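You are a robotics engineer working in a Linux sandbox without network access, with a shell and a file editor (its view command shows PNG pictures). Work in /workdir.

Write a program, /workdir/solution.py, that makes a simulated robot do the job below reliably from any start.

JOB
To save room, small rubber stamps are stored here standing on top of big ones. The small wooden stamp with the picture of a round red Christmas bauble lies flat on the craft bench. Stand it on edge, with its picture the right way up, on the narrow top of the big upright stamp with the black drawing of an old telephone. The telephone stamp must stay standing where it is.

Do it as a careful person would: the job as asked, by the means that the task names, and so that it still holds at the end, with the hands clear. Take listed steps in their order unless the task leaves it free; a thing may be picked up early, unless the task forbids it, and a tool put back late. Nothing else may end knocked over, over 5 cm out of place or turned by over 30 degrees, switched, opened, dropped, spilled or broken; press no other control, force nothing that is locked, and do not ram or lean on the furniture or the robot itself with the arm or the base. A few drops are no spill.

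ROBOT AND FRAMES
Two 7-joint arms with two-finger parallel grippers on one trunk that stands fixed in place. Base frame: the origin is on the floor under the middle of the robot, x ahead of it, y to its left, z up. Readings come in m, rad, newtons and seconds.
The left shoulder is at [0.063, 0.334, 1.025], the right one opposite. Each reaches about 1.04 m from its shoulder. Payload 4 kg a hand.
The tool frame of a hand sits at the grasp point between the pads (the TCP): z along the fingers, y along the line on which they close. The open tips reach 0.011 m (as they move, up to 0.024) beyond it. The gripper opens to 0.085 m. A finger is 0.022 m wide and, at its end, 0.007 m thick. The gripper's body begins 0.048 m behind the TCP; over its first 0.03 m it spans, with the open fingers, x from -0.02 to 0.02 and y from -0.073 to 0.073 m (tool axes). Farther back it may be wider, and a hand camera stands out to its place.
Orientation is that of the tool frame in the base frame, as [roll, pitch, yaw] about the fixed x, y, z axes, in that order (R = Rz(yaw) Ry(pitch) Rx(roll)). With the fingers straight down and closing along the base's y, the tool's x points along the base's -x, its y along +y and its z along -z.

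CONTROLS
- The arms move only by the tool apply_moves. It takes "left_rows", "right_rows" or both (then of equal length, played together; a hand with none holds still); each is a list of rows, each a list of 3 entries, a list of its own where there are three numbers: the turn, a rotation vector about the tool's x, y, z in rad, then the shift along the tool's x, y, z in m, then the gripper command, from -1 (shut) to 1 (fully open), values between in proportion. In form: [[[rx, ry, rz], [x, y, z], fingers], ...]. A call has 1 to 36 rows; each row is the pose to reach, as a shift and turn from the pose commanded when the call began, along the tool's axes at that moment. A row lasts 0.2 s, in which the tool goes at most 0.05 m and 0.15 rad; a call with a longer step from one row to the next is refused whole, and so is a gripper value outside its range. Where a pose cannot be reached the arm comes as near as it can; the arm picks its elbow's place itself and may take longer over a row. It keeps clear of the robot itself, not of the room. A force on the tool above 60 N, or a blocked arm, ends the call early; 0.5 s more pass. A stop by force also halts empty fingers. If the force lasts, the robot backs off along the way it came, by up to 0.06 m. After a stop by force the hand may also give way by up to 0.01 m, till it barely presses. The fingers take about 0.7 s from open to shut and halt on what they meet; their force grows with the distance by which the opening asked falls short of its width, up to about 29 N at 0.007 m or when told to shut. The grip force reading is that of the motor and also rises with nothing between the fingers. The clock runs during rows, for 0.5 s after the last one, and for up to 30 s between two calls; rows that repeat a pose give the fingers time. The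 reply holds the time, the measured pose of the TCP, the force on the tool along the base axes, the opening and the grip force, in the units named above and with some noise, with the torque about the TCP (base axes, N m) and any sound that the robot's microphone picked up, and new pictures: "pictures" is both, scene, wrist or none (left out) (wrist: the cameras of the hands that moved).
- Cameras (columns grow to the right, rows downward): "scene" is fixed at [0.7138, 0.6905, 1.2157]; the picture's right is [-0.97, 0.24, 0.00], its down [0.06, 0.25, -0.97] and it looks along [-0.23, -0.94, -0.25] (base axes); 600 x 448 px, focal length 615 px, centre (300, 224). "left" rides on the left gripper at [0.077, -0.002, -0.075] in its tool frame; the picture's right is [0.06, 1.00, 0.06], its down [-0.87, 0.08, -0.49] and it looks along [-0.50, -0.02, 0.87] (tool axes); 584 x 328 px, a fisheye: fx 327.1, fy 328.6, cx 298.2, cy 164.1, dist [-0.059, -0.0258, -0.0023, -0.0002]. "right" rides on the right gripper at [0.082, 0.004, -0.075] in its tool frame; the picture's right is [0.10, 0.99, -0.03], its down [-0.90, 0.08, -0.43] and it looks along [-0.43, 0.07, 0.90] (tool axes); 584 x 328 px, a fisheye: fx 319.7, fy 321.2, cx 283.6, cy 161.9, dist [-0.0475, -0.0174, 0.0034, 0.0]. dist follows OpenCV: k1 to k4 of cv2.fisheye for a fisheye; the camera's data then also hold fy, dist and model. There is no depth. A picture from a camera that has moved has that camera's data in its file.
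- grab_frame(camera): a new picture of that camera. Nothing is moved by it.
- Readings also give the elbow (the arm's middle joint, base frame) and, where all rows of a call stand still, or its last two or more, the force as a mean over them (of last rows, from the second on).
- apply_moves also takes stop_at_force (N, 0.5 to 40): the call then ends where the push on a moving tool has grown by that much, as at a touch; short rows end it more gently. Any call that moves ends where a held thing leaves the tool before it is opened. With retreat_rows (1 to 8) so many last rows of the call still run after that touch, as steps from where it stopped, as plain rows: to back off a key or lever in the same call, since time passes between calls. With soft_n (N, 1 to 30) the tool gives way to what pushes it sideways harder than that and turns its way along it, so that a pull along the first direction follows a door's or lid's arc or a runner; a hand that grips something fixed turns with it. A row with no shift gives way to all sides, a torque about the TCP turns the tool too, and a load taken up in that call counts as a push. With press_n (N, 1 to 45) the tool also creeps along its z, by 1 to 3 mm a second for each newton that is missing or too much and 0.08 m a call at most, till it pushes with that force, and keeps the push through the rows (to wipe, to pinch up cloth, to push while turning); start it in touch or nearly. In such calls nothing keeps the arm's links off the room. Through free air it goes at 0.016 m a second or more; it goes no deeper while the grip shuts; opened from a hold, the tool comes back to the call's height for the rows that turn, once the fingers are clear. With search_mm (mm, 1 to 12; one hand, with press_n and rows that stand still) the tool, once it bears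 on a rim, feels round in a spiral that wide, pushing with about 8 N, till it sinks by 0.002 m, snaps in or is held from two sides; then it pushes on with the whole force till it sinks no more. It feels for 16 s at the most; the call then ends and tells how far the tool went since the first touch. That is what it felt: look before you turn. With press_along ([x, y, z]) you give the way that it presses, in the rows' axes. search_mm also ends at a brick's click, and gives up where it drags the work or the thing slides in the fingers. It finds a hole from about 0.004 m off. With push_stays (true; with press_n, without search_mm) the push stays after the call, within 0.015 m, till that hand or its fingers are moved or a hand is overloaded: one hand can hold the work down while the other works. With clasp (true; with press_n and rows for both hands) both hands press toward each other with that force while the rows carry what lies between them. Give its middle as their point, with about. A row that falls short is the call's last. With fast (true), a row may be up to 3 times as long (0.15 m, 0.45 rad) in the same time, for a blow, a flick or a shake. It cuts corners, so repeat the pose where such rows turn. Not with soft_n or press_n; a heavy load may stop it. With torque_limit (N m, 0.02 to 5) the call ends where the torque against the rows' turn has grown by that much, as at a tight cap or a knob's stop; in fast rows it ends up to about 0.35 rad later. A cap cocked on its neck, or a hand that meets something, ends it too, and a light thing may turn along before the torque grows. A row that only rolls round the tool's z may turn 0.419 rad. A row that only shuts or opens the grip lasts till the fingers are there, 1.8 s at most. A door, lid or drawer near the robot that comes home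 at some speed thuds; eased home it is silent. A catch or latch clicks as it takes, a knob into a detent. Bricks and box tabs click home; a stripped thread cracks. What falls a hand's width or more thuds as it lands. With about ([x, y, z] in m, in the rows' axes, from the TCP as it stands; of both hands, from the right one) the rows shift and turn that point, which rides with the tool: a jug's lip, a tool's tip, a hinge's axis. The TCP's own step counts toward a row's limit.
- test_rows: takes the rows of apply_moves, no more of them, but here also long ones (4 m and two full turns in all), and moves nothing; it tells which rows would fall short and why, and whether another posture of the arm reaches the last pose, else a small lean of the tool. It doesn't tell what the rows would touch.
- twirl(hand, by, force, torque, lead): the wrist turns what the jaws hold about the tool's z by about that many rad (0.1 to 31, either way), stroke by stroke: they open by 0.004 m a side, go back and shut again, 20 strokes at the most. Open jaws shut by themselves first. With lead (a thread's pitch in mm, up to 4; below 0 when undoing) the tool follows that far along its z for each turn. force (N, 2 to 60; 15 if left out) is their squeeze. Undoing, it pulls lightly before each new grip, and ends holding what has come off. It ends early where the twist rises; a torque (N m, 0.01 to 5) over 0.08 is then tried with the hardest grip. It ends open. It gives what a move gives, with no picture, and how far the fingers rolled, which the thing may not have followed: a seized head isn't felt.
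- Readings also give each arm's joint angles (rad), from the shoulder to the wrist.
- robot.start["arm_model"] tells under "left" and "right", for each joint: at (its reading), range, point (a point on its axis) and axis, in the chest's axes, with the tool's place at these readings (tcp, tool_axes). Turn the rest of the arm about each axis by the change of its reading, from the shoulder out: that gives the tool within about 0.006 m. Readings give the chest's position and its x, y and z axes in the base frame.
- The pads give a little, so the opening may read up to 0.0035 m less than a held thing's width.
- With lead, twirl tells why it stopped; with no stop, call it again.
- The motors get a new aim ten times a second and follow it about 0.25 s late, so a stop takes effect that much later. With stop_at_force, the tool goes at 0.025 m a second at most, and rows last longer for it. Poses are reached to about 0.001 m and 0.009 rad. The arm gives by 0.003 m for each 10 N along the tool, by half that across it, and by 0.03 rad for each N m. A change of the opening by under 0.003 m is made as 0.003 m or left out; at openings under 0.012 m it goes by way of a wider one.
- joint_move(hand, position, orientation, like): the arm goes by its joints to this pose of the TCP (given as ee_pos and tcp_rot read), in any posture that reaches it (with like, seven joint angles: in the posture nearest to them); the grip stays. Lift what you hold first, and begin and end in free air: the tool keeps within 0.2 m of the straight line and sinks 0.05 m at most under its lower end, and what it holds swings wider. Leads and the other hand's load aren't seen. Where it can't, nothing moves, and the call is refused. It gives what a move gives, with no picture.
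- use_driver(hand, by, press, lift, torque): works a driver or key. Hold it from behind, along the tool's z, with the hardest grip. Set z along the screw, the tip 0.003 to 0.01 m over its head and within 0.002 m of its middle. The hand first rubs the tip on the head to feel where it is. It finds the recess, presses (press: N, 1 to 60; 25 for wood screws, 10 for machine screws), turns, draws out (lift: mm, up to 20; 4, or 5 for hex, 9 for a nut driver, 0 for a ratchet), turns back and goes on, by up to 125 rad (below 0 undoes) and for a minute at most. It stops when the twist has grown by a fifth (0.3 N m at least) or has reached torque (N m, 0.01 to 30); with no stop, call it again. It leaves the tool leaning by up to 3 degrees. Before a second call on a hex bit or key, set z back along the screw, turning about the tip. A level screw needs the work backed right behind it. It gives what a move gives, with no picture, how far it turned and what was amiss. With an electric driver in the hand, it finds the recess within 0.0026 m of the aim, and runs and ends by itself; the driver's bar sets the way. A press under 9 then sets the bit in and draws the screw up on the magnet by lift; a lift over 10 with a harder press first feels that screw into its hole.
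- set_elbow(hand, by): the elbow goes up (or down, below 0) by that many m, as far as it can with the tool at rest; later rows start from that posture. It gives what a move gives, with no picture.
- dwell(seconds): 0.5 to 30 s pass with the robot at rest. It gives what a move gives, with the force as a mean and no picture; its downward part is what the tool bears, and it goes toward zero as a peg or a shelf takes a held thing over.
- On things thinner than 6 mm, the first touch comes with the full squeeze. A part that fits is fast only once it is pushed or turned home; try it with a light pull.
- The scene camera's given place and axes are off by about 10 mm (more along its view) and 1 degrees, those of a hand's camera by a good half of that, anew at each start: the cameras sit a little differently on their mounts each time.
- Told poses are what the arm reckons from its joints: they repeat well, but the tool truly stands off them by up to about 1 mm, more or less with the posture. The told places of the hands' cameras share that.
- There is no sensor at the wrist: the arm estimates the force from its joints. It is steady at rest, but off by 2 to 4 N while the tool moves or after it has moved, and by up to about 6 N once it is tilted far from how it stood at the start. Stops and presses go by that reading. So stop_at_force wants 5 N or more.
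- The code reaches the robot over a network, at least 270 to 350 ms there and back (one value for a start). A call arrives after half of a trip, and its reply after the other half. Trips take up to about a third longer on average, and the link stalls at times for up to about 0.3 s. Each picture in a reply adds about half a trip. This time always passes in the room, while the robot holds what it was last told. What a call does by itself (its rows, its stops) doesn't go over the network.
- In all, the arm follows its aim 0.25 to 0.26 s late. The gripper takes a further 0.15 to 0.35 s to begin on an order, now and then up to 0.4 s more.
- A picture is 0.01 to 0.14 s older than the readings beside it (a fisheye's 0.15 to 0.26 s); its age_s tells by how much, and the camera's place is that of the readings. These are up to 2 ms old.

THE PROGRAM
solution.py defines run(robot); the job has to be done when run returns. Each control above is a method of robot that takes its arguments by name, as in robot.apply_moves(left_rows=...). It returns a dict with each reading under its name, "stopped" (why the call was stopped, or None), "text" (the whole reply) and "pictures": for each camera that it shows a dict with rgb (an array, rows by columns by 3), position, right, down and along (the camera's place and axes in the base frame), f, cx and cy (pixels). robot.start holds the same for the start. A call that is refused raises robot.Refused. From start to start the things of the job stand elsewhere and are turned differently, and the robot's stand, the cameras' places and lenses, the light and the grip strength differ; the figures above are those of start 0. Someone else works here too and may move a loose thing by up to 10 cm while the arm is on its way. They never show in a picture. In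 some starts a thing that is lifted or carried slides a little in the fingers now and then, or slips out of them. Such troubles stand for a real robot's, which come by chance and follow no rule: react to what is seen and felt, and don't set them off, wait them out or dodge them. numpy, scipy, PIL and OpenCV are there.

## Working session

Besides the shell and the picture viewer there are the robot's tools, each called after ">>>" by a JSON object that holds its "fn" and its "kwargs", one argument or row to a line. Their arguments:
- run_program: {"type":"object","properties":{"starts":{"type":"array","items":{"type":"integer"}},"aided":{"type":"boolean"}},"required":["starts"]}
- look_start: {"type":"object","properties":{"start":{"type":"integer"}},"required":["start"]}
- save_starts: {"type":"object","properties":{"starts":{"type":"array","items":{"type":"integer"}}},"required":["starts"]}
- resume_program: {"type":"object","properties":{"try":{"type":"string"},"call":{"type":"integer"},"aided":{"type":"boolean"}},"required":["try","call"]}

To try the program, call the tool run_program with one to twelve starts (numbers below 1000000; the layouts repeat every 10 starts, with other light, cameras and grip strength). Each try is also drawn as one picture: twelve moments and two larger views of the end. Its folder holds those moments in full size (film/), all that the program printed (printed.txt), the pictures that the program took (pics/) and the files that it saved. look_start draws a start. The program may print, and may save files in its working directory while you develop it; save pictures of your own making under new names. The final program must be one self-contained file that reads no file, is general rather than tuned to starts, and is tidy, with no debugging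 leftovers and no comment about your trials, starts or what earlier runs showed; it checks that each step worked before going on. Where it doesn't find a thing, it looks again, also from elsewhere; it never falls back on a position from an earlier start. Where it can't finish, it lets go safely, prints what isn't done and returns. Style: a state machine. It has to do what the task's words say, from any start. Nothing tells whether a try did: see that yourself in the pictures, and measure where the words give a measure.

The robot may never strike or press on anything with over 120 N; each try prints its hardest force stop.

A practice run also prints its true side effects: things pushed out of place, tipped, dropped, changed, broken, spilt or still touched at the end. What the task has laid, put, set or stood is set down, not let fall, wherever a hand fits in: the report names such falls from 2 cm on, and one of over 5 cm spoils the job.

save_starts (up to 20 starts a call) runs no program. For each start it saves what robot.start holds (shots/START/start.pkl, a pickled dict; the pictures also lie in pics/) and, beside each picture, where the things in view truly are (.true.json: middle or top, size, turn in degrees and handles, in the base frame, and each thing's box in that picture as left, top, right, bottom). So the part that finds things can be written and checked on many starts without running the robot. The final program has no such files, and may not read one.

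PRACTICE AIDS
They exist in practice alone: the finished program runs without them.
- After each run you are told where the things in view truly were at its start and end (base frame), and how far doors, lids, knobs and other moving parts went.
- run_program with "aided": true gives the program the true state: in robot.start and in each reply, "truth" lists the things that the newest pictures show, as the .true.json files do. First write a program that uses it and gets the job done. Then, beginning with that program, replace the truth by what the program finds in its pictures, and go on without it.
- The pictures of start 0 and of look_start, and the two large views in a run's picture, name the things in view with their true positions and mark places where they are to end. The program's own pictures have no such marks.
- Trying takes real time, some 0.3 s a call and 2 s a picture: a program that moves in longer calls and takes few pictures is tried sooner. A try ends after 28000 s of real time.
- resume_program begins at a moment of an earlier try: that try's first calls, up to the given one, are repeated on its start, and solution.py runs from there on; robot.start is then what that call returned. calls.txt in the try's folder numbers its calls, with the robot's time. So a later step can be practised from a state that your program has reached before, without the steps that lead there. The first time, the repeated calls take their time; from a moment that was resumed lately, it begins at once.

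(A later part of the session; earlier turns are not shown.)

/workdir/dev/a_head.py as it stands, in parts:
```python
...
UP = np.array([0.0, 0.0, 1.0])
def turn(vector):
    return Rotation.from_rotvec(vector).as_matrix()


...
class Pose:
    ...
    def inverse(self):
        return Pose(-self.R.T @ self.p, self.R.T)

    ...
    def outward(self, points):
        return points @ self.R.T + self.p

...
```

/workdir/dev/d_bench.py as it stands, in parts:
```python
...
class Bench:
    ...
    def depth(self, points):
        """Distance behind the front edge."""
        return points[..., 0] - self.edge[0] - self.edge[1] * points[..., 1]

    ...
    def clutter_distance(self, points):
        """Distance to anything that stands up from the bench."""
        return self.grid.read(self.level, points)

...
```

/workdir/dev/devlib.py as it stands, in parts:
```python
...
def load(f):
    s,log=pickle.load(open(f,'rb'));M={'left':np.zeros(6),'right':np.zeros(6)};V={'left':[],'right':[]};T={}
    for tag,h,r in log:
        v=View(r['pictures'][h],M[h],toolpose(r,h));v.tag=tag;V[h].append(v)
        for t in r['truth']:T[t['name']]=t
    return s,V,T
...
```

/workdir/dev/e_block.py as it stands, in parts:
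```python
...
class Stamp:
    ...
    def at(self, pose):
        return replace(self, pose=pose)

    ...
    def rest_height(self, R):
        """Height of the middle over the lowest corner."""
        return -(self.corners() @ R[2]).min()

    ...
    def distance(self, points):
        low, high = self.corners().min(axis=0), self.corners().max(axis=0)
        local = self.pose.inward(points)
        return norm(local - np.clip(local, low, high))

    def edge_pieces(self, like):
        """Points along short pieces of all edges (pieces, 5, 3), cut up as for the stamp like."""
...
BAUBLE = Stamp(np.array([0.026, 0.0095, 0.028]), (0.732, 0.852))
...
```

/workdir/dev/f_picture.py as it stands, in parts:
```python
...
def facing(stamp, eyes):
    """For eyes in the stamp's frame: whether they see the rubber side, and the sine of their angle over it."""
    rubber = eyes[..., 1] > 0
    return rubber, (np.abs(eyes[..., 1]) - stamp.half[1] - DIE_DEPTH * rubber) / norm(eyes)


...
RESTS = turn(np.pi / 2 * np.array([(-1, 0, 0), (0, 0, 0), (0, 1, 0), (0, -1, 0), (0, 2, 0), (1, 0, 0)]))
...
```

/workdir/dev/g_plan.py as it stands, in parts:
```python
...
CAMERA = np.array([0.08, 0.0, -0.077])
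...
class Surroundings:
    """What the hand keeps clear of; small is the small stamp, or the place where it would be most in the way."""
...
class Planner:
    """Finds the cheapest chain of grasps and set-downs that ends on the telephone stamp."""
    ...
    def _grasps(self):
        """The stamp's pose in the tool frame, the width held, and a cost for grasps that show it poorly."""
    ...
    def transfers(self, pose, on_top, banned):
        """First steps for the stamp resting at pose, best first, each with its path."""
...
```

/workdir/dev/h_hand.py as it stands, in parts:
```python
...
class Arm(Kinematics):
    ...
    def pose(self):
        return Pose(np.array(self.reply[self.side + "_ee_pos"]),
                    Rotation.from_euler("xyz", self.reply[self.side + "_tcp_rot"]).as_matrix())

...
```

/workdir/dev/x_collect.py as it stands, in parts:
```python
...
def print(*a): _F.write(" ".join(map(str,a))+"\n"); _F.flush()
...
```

```bash
cd /workdir/dev; cat v.sh stat.sh devlib.py t16.py; ./v.sh 012_start22 170 | grep -v '^    ' | head -120
```

```text
#!/bin/bash
grep -v "test " /workdir/runs/$1/dev.txt | awk '/^STATE/{s=$2} !( /^    / && (s=="survey"||s=="locate"))' | grep -v " [rl] 1 err" | sed -E "s/\[['\"].*joints allow.*\]$//" | cut -c1-${2:-200}
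#!/bin/bash
cd /workdir/runs
f() { grep -h "$1" $R/dev.txt | grep -o "score [0-9.-]*" | awk '{print $2}' | sort -n | tr '\n' ' ' | awk -v n="$1" '{print n, "n="NF, "low:", $1,$2,$3,$4, "median", $(int(NF/2)+1)}'; }
R=$1
for k in "tel now" "^   \[.*tel" located glimpse resting held; do f "$k"; done
grep -h "^tel" $R/dev.txt | awk '{print $2}' | tr -d '[(,' | sort -n | head -5 | tr '\n' ' '; echo
grep -h "touched" $R/dev.txt | awk '{print $2}' | sort | uniq -c
grep -c "NO WAY\|NO POST\|REFUSED" $R/dev.txt | grep -v ":0"
import pickle,glob,time,sys
from c_cam import *
np.set_printoptions(precision=4,suppress=True,linewidth=200)
DATA=sorted(glob.glob('../runs/00[34]_*/log.pkl'),key=lambda s:int(s.split('start')[1].split('/')[0])%10)
def toolpose(r,h): return Pose(np.array(r[h+'_ee_pos']), Rotation.from_euler('xyz',r[h+'_tcp_rot']).as_matrix())
def load(f):
    s,log=pickle.load(open(f,'rb'));M={'left':np.zeros(6),'right':np.zeros(6)};V={'left':[],'right':[]};T={}
    for tag,h,r in log:
        v=View(r['pictures'][h],M[h],toolpose(r,h));v.tag=tag;V[h].append(v)
        for t in r['truth']:T[t['name']]=t
    return s,V,T
def save(name,ims,cols,scale=1):
    ims=[np.clip(i,0,255).astype(np.uint8) for i in ims]; ims=[i if i.ndim==3 else np.dstack([i]*3) for i in ims]
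    while len(ims)%cols: ims.append(ims[0]*0)
    m=np.vstack([np.hstack(ims[i:i+cols]) for i in range(0,len(ims),cols)])
    cv2.imwrite('/workdir/'+name,cv2.resize(m,None,fx=scale,fy=scale,interpolation=cv2.INTER_CUBIC if scale>1 else cv2.INTER_AREA)[...,::-1])
def loadc(f):
    s,V,T=load(f);MM=pickle.load(open('mounts.pkl','rb'))
    for h in V: V[h][0].mount[:]=MM[f,h]
    return s,V,T
def truepose(t):
    return Pose(np.array(t['centre']),turn(UP*np.radians(t['yaw']))@turn([-np.radians(t['tilt']),0,0]))
def woodpose(t): return truepose(t)@Pose(np.array([0,-.0025,0]),np.eye(3))
def perr(st,t):
    d=woodpose(t).inverse()@st.pose; return f'err {np.round(d.p*1000,1)} {np.round(np.degrees(rotvec(d.R)),1)} size {np.round(st.half*2000,1)} score {st.score:.2f}'
def overlay(v,stamps,k=2,crop=None):
    im=cv2.resize(v.rgb.astype(np.uint8),None,fx=k,fy=k,interpolation=cv2.INTER_CUBIC)
    for st in stamps:
        P=st.edge_pieces(st)[:,::2];P=P[~st.hides(v.pose.p,P)]
        for p in (v.project(P)+.5)*k-.5: cv2.circle(im,tuple(np.round(p).astype(int).tolist()),0 if k<2 else 1,(0,255,0),-1)
    if crop:
        c=(v.project(stamps[0].pose.p)+.5)*k;im=cv2.getRectSubPix(im,(crop,crop),tuple(np.round(c)))
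    return im
def loadrec(name):
    s,R=pickle.load(open(f'/workdir/runs/{name}/rec.pkl','rb'));V=[]
    for r in R:
        h=r['side'];v=View(r['pic'],r['mount'],toolpose(r['reply'],h),r['reply'][h+'_gripper_width']);v.rec=r;v.state=r['state'];v.side=h
        v.T={t['name']:t for t in r['reply'].get('truth',[])};V.append(v)
    return s,V
from devlib import *
s,V=loadrec(sys.argv[1]); ids=eval(sys.argv[2])
print([(i,V[i].state) for i in ids])
save('o.png',[V[i].rgb for i in ids],int(sys.argv[3]) if len(sys.argv)>3 else 3)
WANT {'face': 5}
STATE survey right cpu 0.5
bench 0.8632 0.3801
tel [(0.48, [0.741, 0.112]), (0.48, [0.741, 0.111]), (0.12, [0.742, 0.111]), (0.12, [0.742, 0.111]), (0.06, [1.074, 0.187])]
bench 0.8609 0.3794
   [5] tel [0.7434 0.1087 0.9031] yaw -179.8 tilt 0.0 w 125.5 score 0.51 | ERR [-1.6 -0.3 -0.9] true -180.0 0 1.0000 [  2.6726  -6.4779  -2.9108  -5.4478 -12.9781  11.251
STATE locate right cpu 8.7
  glimpse [5] bau [ 0.7955 -0.1955  0.8734] yaw -93.3 tilt 90.0 w 52.0 score 0.91 | ERR [-1.5  3.5  0.4] true -94.0 90
  located [7] bau [ 0.7958 -0.1986  0.8721] yaw -93.6 tilt 90.0 w 52.2 score 0.94 | ERR [-1.2  0.4 -0.9] true -94.0 90
STATE plan right cpu 12.1
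  plan right 32 4.0435 False [ 0.69  -0.18   0.889] [ 0.7645 -0.0486 -0.6428] [-0.1664  0.6209 -0.766 ]
STATE approach right cpu 14.2
  resting 0.9000 [8] bau [ 0.7964 -0.1985  0.8715] yaw -93.7 tilt 90.0 w 52.2 score 0.96 | ERR [-0.6  0.5 -1.5] true -94.0 90
STATE grasp right cpu 14.5
  resting 0.9200 [9] bau [ 0.7962 -0.1986  0.8712] yaw -93.7 tilt 90.0 w 52.2 score 0.98 | ERR [-0.8  0.4 -1.8] true -94.0 90
STATE lift right cpu 14.7
  held [ 0.9  0.6 -0.3] [-0.2 -0.4  0.1] [10] bau [ 0.7966 -0.1998  0.9117] yaw -93.9 tilt 90.5 w 52.0 score 0.97 | ERR [-0.4  0.2 -1.3] true -94.0 90
STATE carry right cpu 14.9
STATE aim right cpu 15.0
  held [-0.1 -0.   0. ] [ 0.1 -0.6  0.2] [11] bau [ 0.6892 -0.1774  0.9294] yaw -165.1 tilt 179.3 w 52.0 score 0.96 | ERR [-0.8  0.6  0.4] true -165.0 179
  held [-0.   0.1 -0.5] [0.2 0.2 0.1] [12] bau [ 0.6898 -0.1773  0.8953] yaw -165.2 tilt 179.8 w 52.0 score 0.96 | ERR [-1.2  0.7  0.3] true -165.0 179
STATE lower right cpu 15.4
  held [-0.2 -0.3  0.2] [ 0.1 -0.1  0.2] [13] bau [ 0.6901 -0.1773  0.8896] yaw -165.5 tilt 179.7 w 52.0 score 0.95 | ERR [-0.9  0.7  0.6] true -165.0 179
  touched True off [0.0007 0.0003 0.0006]
STATE release right cpu 15.6
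STATE check right cpu 15.6
  resting 0.8400 [14] bau [ 0.6905 -0.1781  0.8895] yaw -165.0 tilt 180.0 w 52.0 score 0.96 | ERR [-0.5  0.9  0.5] true -165.0 180
STATE plan right cpu 15.8
  plan right 68 2.2342 False [ 0.72   -0.09    0.8704] [ 0.1659 -0.621  -0.766 ] [ 0.5417  0.5417 -0.6428]
STATE approach right cpu 18.1
  resting 0.8300 [15] bau [ 0.6916 -0.1785  0.889 ] yaw -165.3 tilt 180.0 w 52.0 score 0.87 | ERR [0.6 0.5 0. ] true -165.0 180
STATE grasp right cpu 18.4
  resting 0.8800 [16] bau [ 0.692  -0.1786  0.8886] yaw -164.1 tilt 180.0 w 52.0 score 0.88 | ERR [ 1.   0.4 -0.4] true -165.0 180
STATE lift right cpu 18.6
  held [-0.2  0.5  0.9] [-0.3 -0.3  0.1] [17] bau [ 0.6918 -0.1791  0.9282] yaw -165.5 tilt 179.7 w 52.0 score 0.88 | ERR [ 0.8 -0.1  0.2] true -165.0 180
STATE carry right cpu 18.9
STATE aim right cpu 18.9
  held [ 0.1  0.2 -0. ] [0.1 0.7 0. ] [18] bau [ 0.7202 -0.0899  0.9132] yaw 135.4 tilt 89.2 w 52.0 score 0.88 | ERR [ 0.2  0.1 -0.8] true 135.0 90
  held [-0.2 -0.3  0.1] [ 0.   0.2 -0. ] [19] bau [ 0.7198 -0.0904  0.8785] yaw 134.9 tilt 89.7 w 52.0 score 0.88 | ERR [-0.2 -0.4 -0.5] true 135.0 90
STATE lower right cpu 19.5
  held [-0.1  0.3 -0. ] [-0.1 -0.  -0. ] [20] bau [ 0.7199 -0.0901  0.8726] yaw 134.9 tilt 89.8 w 52.0 score 0.88 | ERR [-0.1 -0.1 -0.4] true 135.0 90
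  touched True off [-0.     -0.0001 -0.0003]
STATE release right cpu 19.8
STATE check right cpu 19.8
  resting 0.8800 [21] bau [ 0.7199 -0.0901  0.8715] yaw 135.0 tilt 90.0 w 52.0 score 0.88 | ERR [-0.1 -0.1 -1.5] true 135.0 90
STATE locate right cpu 20.1
  glimpse [22] bau [ 0.7199 -0.09    0.8717] yaw 135.0 tilt 90.0 w 52.0 score 0.88 | ERR [-0.1 -0.  -1.3] true 135.0 90
  located [24] bau [ 0.7197 -0.0894  0.8718] yaw 134.9 tilt 90.0 w 52.0 score 0.87 | ERR [-0.3  0.6 -1.2] true 135.0 90
STATE plan right cpu 24.1
REACHED {'face': 5}
  plan right 203 3.6661 False [ 0.72   -0.06    0.8869] [ 0.5408 -0.5425 -0.6428] [ 0.4545 -0.4545 -0.766 ]
STATE approach right cpu 26.0
  resting 0.8800 [25] bau [ 0.7192 -0.0895  0.8719] yaw 134.8 tilt 90.0 w 52.0 score 0.88 | ERR [-0.8  0.5 -1.1] true 135.0 90
STATE grasp right cpu 26.4
  resting 0.8800 [26] bau [ 0.7192 -0.0896  0.8712] yaw 134.9 tilt 90.0 w 52.0 score 0.88 | ERR [-0.8  0.4 -1.8] true 135.0 90
STATE lift right cpu 26.6
  held [-0.4  0.2  1.3] [0.3 1.2 0.3] [27] bau [ 0.7191 -0.09    0.9111] yaw 134.9 tilt 89.6 w 52.0 score 0.88 | ERR [ 0.1 -0.  -1.9] true 135.0 90
STATE carry right cpu 26.9
STATE aim right cpu 27.0
  held [ 0.2 -0.2 -0.6] [-0.1 -1.8  0.1] [28] bau [ 0.7183 -0.0586  0.9271] yaw 130.4 tilt 89.9 w 52.0 score 0.88 | ERR [ 0.3 -0.6  0.1] true 126.0 90
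  held [-0.2 -0.2 -0.1] [ 0.2 -0.4  0.1] [29] bau [ 0.7181 -0.0582  0.893 ] yaw 132.2 tilt 90.0 w 52.0 score 0.88 | ERR [ 1.1 -0.2  0. ] true -47.0 90
STATE lower right cpu 27.5
  held [-0.2  0.1  0.3] [ 0.1 -0.2  0.2] [30] bau [ 0.7185 -0.0586  0.8871] yaw 130.6 tilt 90.0 w 52.0 score 0.88 | ERR [ 0.5 -0.6  0.1] true -42.0 90
  touched True off [ 0.0003 -0.0004  0.0003]
STATE release right cpu 27.8
STATE check right cpu 27.8
  resting 0.8300 [31] bau [ 0.7179 -0.058   0.8867] yaw 45.6 tilt 90.0 w 52.0 score 0.88 | ERR [ 0.9  0.  -0.3] true 136.0 90
STATE plan right cpu 28.1
  plan right 131 1.9286 True [0.7434 0.1112 0.9736] [ 0.5363  0.547  -0.6428] [ 0.6428  0.0024 -0.766 ]
STATE approach right cpu 30.1
  resting -0.0400 [32] bau [ 0.7179 -0.058   0.8867] yaw 45.6 tilt 90.0 w 52.0 score 0.00 | ERR [ 0.9  0.  -0.3] true 136.0 90
STATE grasp right cpu 30.3
  resting -0.0500 [33] bau [ 0.7179 -0.058   0.8867] yaw 45.6 tilt 90.0 w 52.0 score 0.00 | ERR [ 0.9  0.  -0.3] true 136.0 90
STATE lift right cpu 30.4
SETBACK the small stamp can't be made out between the fingers [ 0.7108 -0.0655  0.9353]
STATE recover right cpu 30.4
STATE lift right cpu 30.4
SETBACK the small stamp can't be made out between the fingers [ 0.7105 -0.0656  0.9554]
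STATE recover right cpu 30.4
STATE lift right cpu 30.4
SETBACK the small stamp can't be made out between the fingers [ 0.7106 -0.0657  0.9689]
STATE recover right cpu 30.5
STATE put_back right cpu 30.5
STATE survey right cpu 30.5
bench 0.8603 0.3859
tel [(0.51, [0.741, 0.113]), (0.51, [0.741, 0.113]), (0.13, [0.742, 0.113]), (0.13, [0.742, 0.112]), (0.06, [0.626, 0.187])]
bench 0.8607 0.3974
   [42] tel [0.744  0.1086 0.903 ] yaw -179.8 tilt 0.0 w 125.8 score 0.52 | ERR [-1.  -0.4 -1. ] true -180.0 0 1.0000 [  2.8814  -6.9971  -3.3978  -5.3511 -12.4169  12.41
STATE locate right cpu 37.6
  glimpse [42] bau [ 0.7188 -0.0591  0.8847] yaw 45.4 tilt 90.0 w 52.0 score 0.87 | ERR [-0.2 -1.1 -2.3] true 136.0 90
  located [44] bau [ 0.7185 -0.0593  0.8848] yaw 120.9 tilt 90.0 w 52.0 score 0.87 | ERR [-0.5 -1.3 -2.2] true 136.0 90
STATE plan right cpu 42.8
  plan right 86 1.9286 True [0.744  0.1111 0.9736] [ 0.4497  0.4593 -0.766 ] [ 0.766   0.002  -0.6428]
STATE approach right cpu 44.7
  resting -0.0500 [45] bau [ 0.7185 -0.0593  0.8848] yaw 120.9 tilt 90.0 w 52.0 score 0.00 | ERR [-0.5 -1.3 -2.2] true 136.0 90
STATE grasp right cpu 44.8
  resting -0.0600 [46] bau [ 0.7185 -0.0593  0.8848] yaw 120.9 tilt 90.0 w 52.0 score 0.00 | ERR [-0.5 -1.3 -2.2] true 136.0 90
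STATE lift right cpu 44.9
SETBACK the small stamp can't be made out between the fingers [ 0.7116 -0.0661  0.9352]
STATE recover right cpu 44.9
STATE lift right cpu 44.9
SETBACK the small stamp can't be made out between the fingers [ 0.7121 -0.0654  0.9549]
STATE recover right cpu 44.9
STATE lift right cpu 44.9
  held [-3.   1.1 -0.1] [ 0.4  0.7 -0. ] [49] bau [ 0.7193 -0.0569  0.96  ] yaw 83.1 tilt 89.6 w 52.0 score 0.27 | ERR [0.3 2.1 0. ] true -66.0 90
STATE carry right cpu 45.0
STATE aim right cpu 45.0
SETBACK the small stamp can't be made out between the fingers [0.7358 0.1091 1.0094]
STATE recover right cpu 45.0
STATE put_back right cpu 45.0
STATE survey right cpu 45.1
bench 0.8610 0.3813
tel [(0.47, [0.74, 0.112]), (0.47, [0.74, 0.112]), (0.12, [0.74, 0.111]), (0.12, [0.74, 0.11]), (0.05, [1.141, 0.186])]
bench 0.8611 0.3968
   [56] tel [0.7435 0.1082 0.9029] yaw -179.9 tilt 0.0 w 125.9 score 0.52 | ERR [-1.5 -0.8 -1.1] true -180.0 0 1.0000 [  2.7032  -6.5301  -3.7307  -5.5271 -12.4834  11.48
STATE locate right cpu 52.4
  glimpse [56] bau [ 0.7184 -0.0588  0.8858] yaw 45.6 tilt 90.0 w 52.0 score 0.86 | ERR [-0.6 -0.8 -1.2] true 136.0 90
  located [58] bau [ 0.719  -0.0588  0.8844] yaw 135.1 tilt 90.0 w 52.0 score 0.87 | ERR [-0.  -0.8 -2.6] true 136.0 90
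STATE plan right cpu 57.6
  plan right 130 1.9286 True [0.7434 0.1107 0.9735] [ 0.4487  0.4602 -0.766 ] [ 0.766   0.0015 -0.6428]
```

```bash
cd /workdir/dev; python3 t16.py 012_start22 '[32,33,34,49,50,31]' 2
```

```text
[(32, 'approach'), (33, 'grasp'), (34, 'lift'), (49, 'lift'), (50, 'aim'), (31, 'check')]
```

View /workdir/o.png

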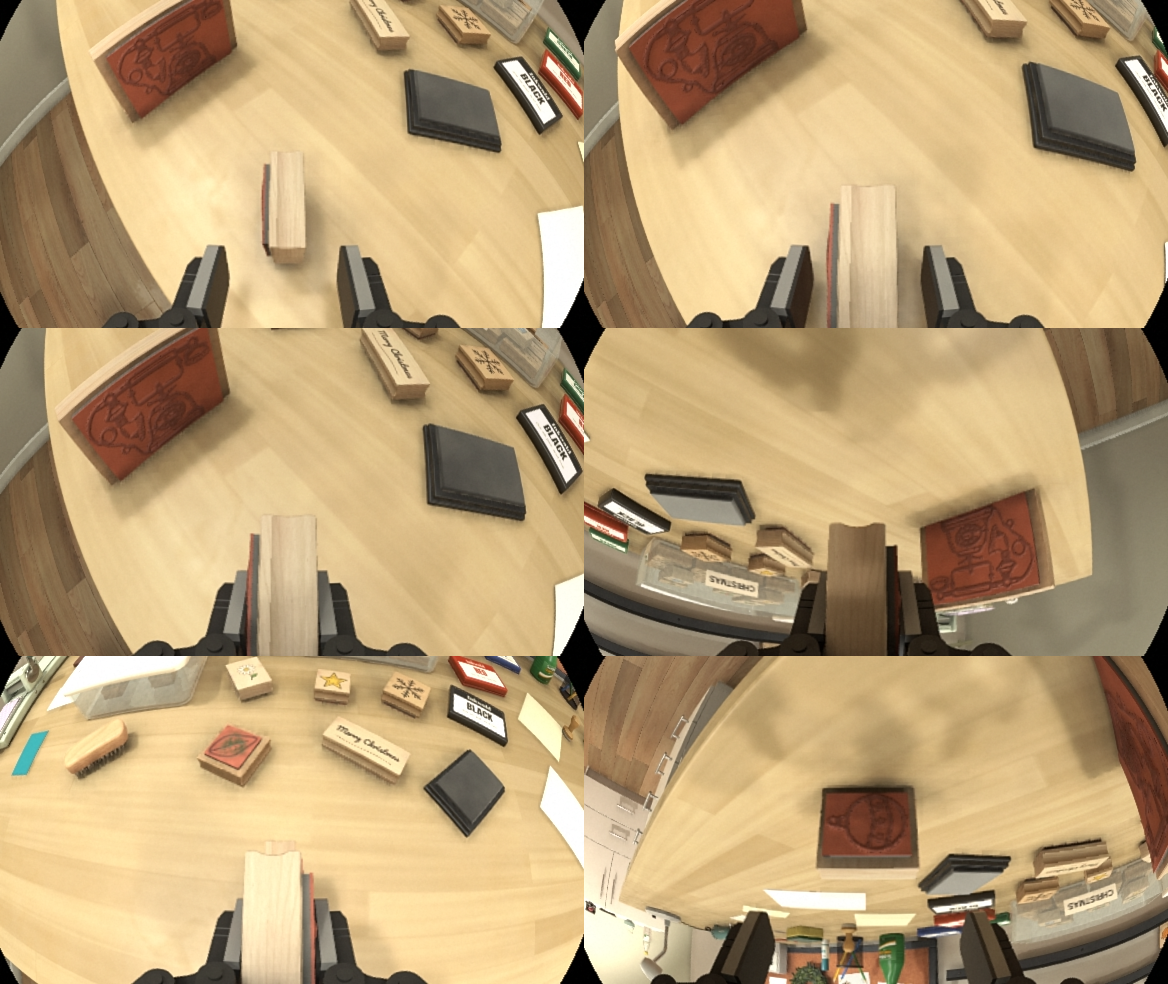

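```bash
cd /workdir/dev; grep -h "  plan" ../runs/00[89]_*/dev.txt ../runs/010_*/dev.txt | awk '{print $3, $5}' | sort -n | uniq -c | tr '\n' ';'; echo; grep -h "  plan" ../runs/012_*/dev.txt | awk '{print $3, $5}' | sort -n | uniq -c | tr '\n' ';'; echo
cat > t27.py <<'E'
from g_plan import *
P=Planner.__new__(Planner);P.stamp=BAUBLE
for i,(h,w,c) in enumerate(P._grasps()):
    r,s=facing(BAUBLE,h.inverse().outward(CAMERA))
    if i<72: print(f'{i}:{"R" if r else "P"}{s:.2f}',end=' ')
E
python3 t27.py; cat t15.py t8.py
```

```text
      1 12 True;      3 13 True;      3 14 True;      6 29 False;     12 30 False;      9 31 False;      2 46 False;      8 47 True;      6 48 True;     30 49 True;     10 50 True;      1 60 True;      2 66 False;      1 147 False;      6 148 False;      3 149 False;      1 182 False;      1 185 False;      1 201 False;
      2 6 False;      1 11 True;      1 12 True;      1 13 True;      1 14 False;      3 14 True;      5 32 False;      1 35 False;      1 50 False;      2 56 True;      1 60 False;      1 67 False;      6 68 False;      1 75 True;      2 86 True;      1 87 True;      1 88 True;      1 128 True;      1 129 True;      2 130 True;      2 131 True;      1 132 True;      5 149 False;      2 167 False;      2 203 False;      1 204 False;
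0:P0.59 1:P0.46 2:P0.25 3:P0.07 4:R-0.09 5:R0.08 6:R0.24 7:R0.39 8:R0.52 9:R0.63 10:R0.74 11:R0.82 12:R0.86 13:R0.88 14:R0.88 15:R0.84 16:R0.78 17:R0.67 18:R0.55 19:R0.41 20:R0.24 21:R0.07 22:R-0.11 23:P0.08 24:P0.24 25:P0.39 26:P0.53 27:P0.66 28:P0.76 29:P0.85 30:P0.90 31:P0.92 32:P0.91 33:P0.88 34:P0.81 35:P0.71 36:R0.55 37:R0.41 38:R0.24 39:R0.07 40:R-0.11 41:P0.08 42:P0.24 43:P0.39 44:P0.53 45:P0.66 46:P0.76 47:P0.85 48:P0.90 49:P0.92 50:P0.91 51:P0.88 52:P0.81 53:P0.71 54:P0.59 55:P0.46 56:P0.25 57:P0.07 58:R-0.09 59:R0.08 60:R0.24 61:R0.39 62:R0.52 63:R0.63 64:R0.74 65:R0.82 66:R0.86 67:R0.88 68:R0.88 69:R0.84 70:R0.78 71:R0.67 from t8 import *
W=pickle.load(open('worlds.pkl','rb'));rng=np.random.default_rng(int(sys.argv[1]));ims=[];OUT=[]
def clear(b,tel):
    P=b.edge_pieces(b).reshape(-1,3);Q=tel.edge_pieces(tel).reshape(-1,3);return min(tel.distance(P).min(),b.distance(Q).min())
for w,(arms,B,tel,b) in enumerate(W):
    for h in arms: arms[h].side=h
    PL=Planner(arms,arms['right'],Surroundings(B,tel),b);n=[0,0];im=np.zeros(B.bare.shape+(3,),np.uint8)+200;im[B.bare==0]=140;im[B.level==0]=60
    cell=lambda P:np.round((P[...,:2]-B.grid.origin)/.002).astype(np.int32)[...,::-1]
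    cv2.fillConvexPoly(im,cv2.convexHull(cell(tel.pose.outward(tel.corners()))),(0,0,255))
    while sum(n)<int(sys.argv[2]):
        R=turn(UP*rng.uniform(0,7))@RESTS[rng.choice(6,p=[.4,.05,.05,.05,.05,.4])]
        p=np.append(tel.pose.p[:2]+rng.uniform(-.15,.15,2),B.z+b.rest_height(R));c=clear(b.at(Pose(p,R)),tel)
        if not .001<c<.07 or B.depth(p)<.01 or B.clutter_distance(p)<.025: continue
        t=time.time();st=next(PL.transfers(Pose(p,R),False,set()),None);n[st is None]+=1
        OUT.append((w,Pose(p,R),st and st.cost))
        cv2.circle(im,tuple(cell(p).tolist()),2,(255,0,0) if st is None else (0,160,0) if st.cost<4.5 else (255,160,0),-1)
    print(w,n,flush=True);c=cell(tel.pose.p);ims.append(im[50:300,c[0]-100:c[0]+100][::-1,::-1])
save('m1.png',ims,5,1.6);pickle.dump(OUT,open('near.pkl','wb'))
from devlib import *
from g_plan import *
def desc(R): return ['up','upright','side','side','inverted','down'][int(np.argmax(RESTS[:,2]@R[2]))]
def tdesc(P):
    z=P.R[:,2];return f'({P.p[0]:.2f},{P.p[1]:.2f}) h{np.degrees(np.arctan2(z[1],z[0])):.0f} t{np.degrees(np.arccos(-z[2])):.0f} cam{"+" if P.R[2,0]>0 else "-"}'
def chain(PL,P,tel):
    o=[]
    for k in range(6):
        st=next(PL.transfers(P,False,set()),None)
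        if st is None: o.append('NONE');break
        a,b=P@st.held.inverse(),st.target@st.held.inverse()
        o.append(f'{st.cost:.1f} {st.side[0]} {"XYZ"[st.grasp//72]} {tdesc(a)} -> {tdesc(b)} {desc(st.target.R)} s{PL.arms[st.side].slack(b.p,b.R)*1000:.0f}');P=st.target
        if st.final: d=tel.pose.inverse()@P;o.append(f'{d.p[0]*1000:.0f} {np.degrees(rotvec(d.R)[2]):.0f}');break
    return o
if __name__=='__main__':
  ims=[];W=[]
  for f in DATA:
    s,V,T=loadc(f);z0=T['bauble stamp']['foot_top_z'][0];t=time.time()
    tel=TELEPHONE.at(woodpose(T['telephone stamp']));b=BAUBLE.at(woodpose(T['bauble stamp']))
    vs=V['right'][:8];B=Bench(vs,z0,[tel,b]);t1=time.time()
    a,m=map(np.array,zip(*[v.sample(B.grid.points(z0)) for v in vs]))
    im=(a*m[...,None]).sum(0)/(m.sum(0)[...,None]+1e-6);im[B.bare==0]*=(.5,.9,.6);im[B.level==0]*=(1,.3,2.5);ims.append(im[::-1,::-1])
    arms={h:Kinematics(s,h) for h in ('right','left')};W.append((arms,B,tel,b))
    PL=Planner(arms,{'right':0,'left':.3},Surroundings(B,tel),b);t2=time.time()
    o=chain(PL,b.pose,tel)
    print(f[12:19],'%.1f %.1f %.1f'%(t1-t,t2-t1,time.time()-t2),' | '.join(o))
  save('m1.png',ims,4,.6);pickle.dump(W,open('worlds.pkl','wb'))
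```

```bash
cd /workdir/dev; cat > t28.py <<'E'
from t8 import *
W=pickle.load(open('worlds.pkl','rb'));rng=np.random.default_rng(1)
def clear(b,tel):
    P=b.edge_pieces(b).reshape(-1,3);Q=tel.edge_pieces(tel).reshape(-1,3);return min(tel.distance(P).min(),b.distance(Q).min())
class PV(Planner):
    def __init__(s,mode,*a): s.mode=mode;super().__init__(*a)
    def _hold_costs(s,p,R,on_top,holds,widths):
        c=super()._hold_costs(p,R,on_top,holds,widths)
        st=np.array([facing(BAUBLE,h.inverse().outward(CAMERA))[1] for h in holds])
        if s.mode==1: c[:,st<.3]=np.inf
        if s.mode==2: c[:,(st<.3)[:,None]&on_top[None]]=np.inf
        if s.mode==3: c[:,st<.2]=np.inf
        return c
res=[]
for w,(arms,B,tel,b) in enumerate(W):
    if w%2!=int(sys.argv[1]): continue
    for h in arms: arms[h].side=h
    PL=[PV(m,arms,arms['right'],Surroundings(B,tel),b) for m in range(4)];n=0
    while n<24:
        f=[0,0,5,5,1,2,3,4][n%8]
        R=turn(UP*rng.uniform(0,7))@RESTS[f]
        a=rng.uniform();p=np.append(a*tel.pose.p[:2]+(1-a)*b.pose.p[:2]+rng.uniform(-.08,.08,2),B.z+b.rest_height(R));c=clear(b.at(Pose(p,R)),tel)
        if not .001<c or B.depth(p)<.01 or B.clutter_distance(p)<.025: continue
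        sts=[next(P.transfers(Pose(p,R),False,set()),None) for P in PL];n+=1
        res.append([f]+[st.cost if st else np.nan for st in sts])
res=np.array(res)
for f in ([0],[5],[1],[2,3],[4]):
    r=res[np.isin(res[:,0],f)][:,1:];print(f,len(r),'none',np.isnan(r).sum(0),'median',np.nanmedian(r,0).round(2))
E
(time python3 t28.py 0) > a.txt 2>&1 & python3 t28.py 1 > b.txt 2>&1; wait; cat a.txt b.txt
```

```text
[0] 30 none [3 3 3 3] median [2.36 2.36 2.36 2.36]
[5] 30 none [2 2 2 2] median [2.86 2.86 2.86 2.86]
[1] 15 none [0 4 0 2] median [2.01 2.68 2.75 2.35]
[2, 3] 30 none [ 2 12  2  5] median [3.52 4.02 4.06 4.07]
[4] 15 none [0 1 0 0] median [4.11 4.02 4.11 4.11]

real	1m36.339s
user	1m34.543s
sys	0m0.253s
[0] 30 none [2 2 2 2] median [2.43 2.43 2.43 2.43]
[5] 30 none [2 2 2 2] median [3.67 3.73 3.73 3.73]
[1] 15 none [1 4 1 4] median [2.19 2.65 2.78 2.04]
[2, 3] 30 none [ 4 10  4  8] median [2.64 3.17 3.28 3.39]
[4] 15 none [1 1 1 1] median [3.56 3.56 3.56 3.56]
```

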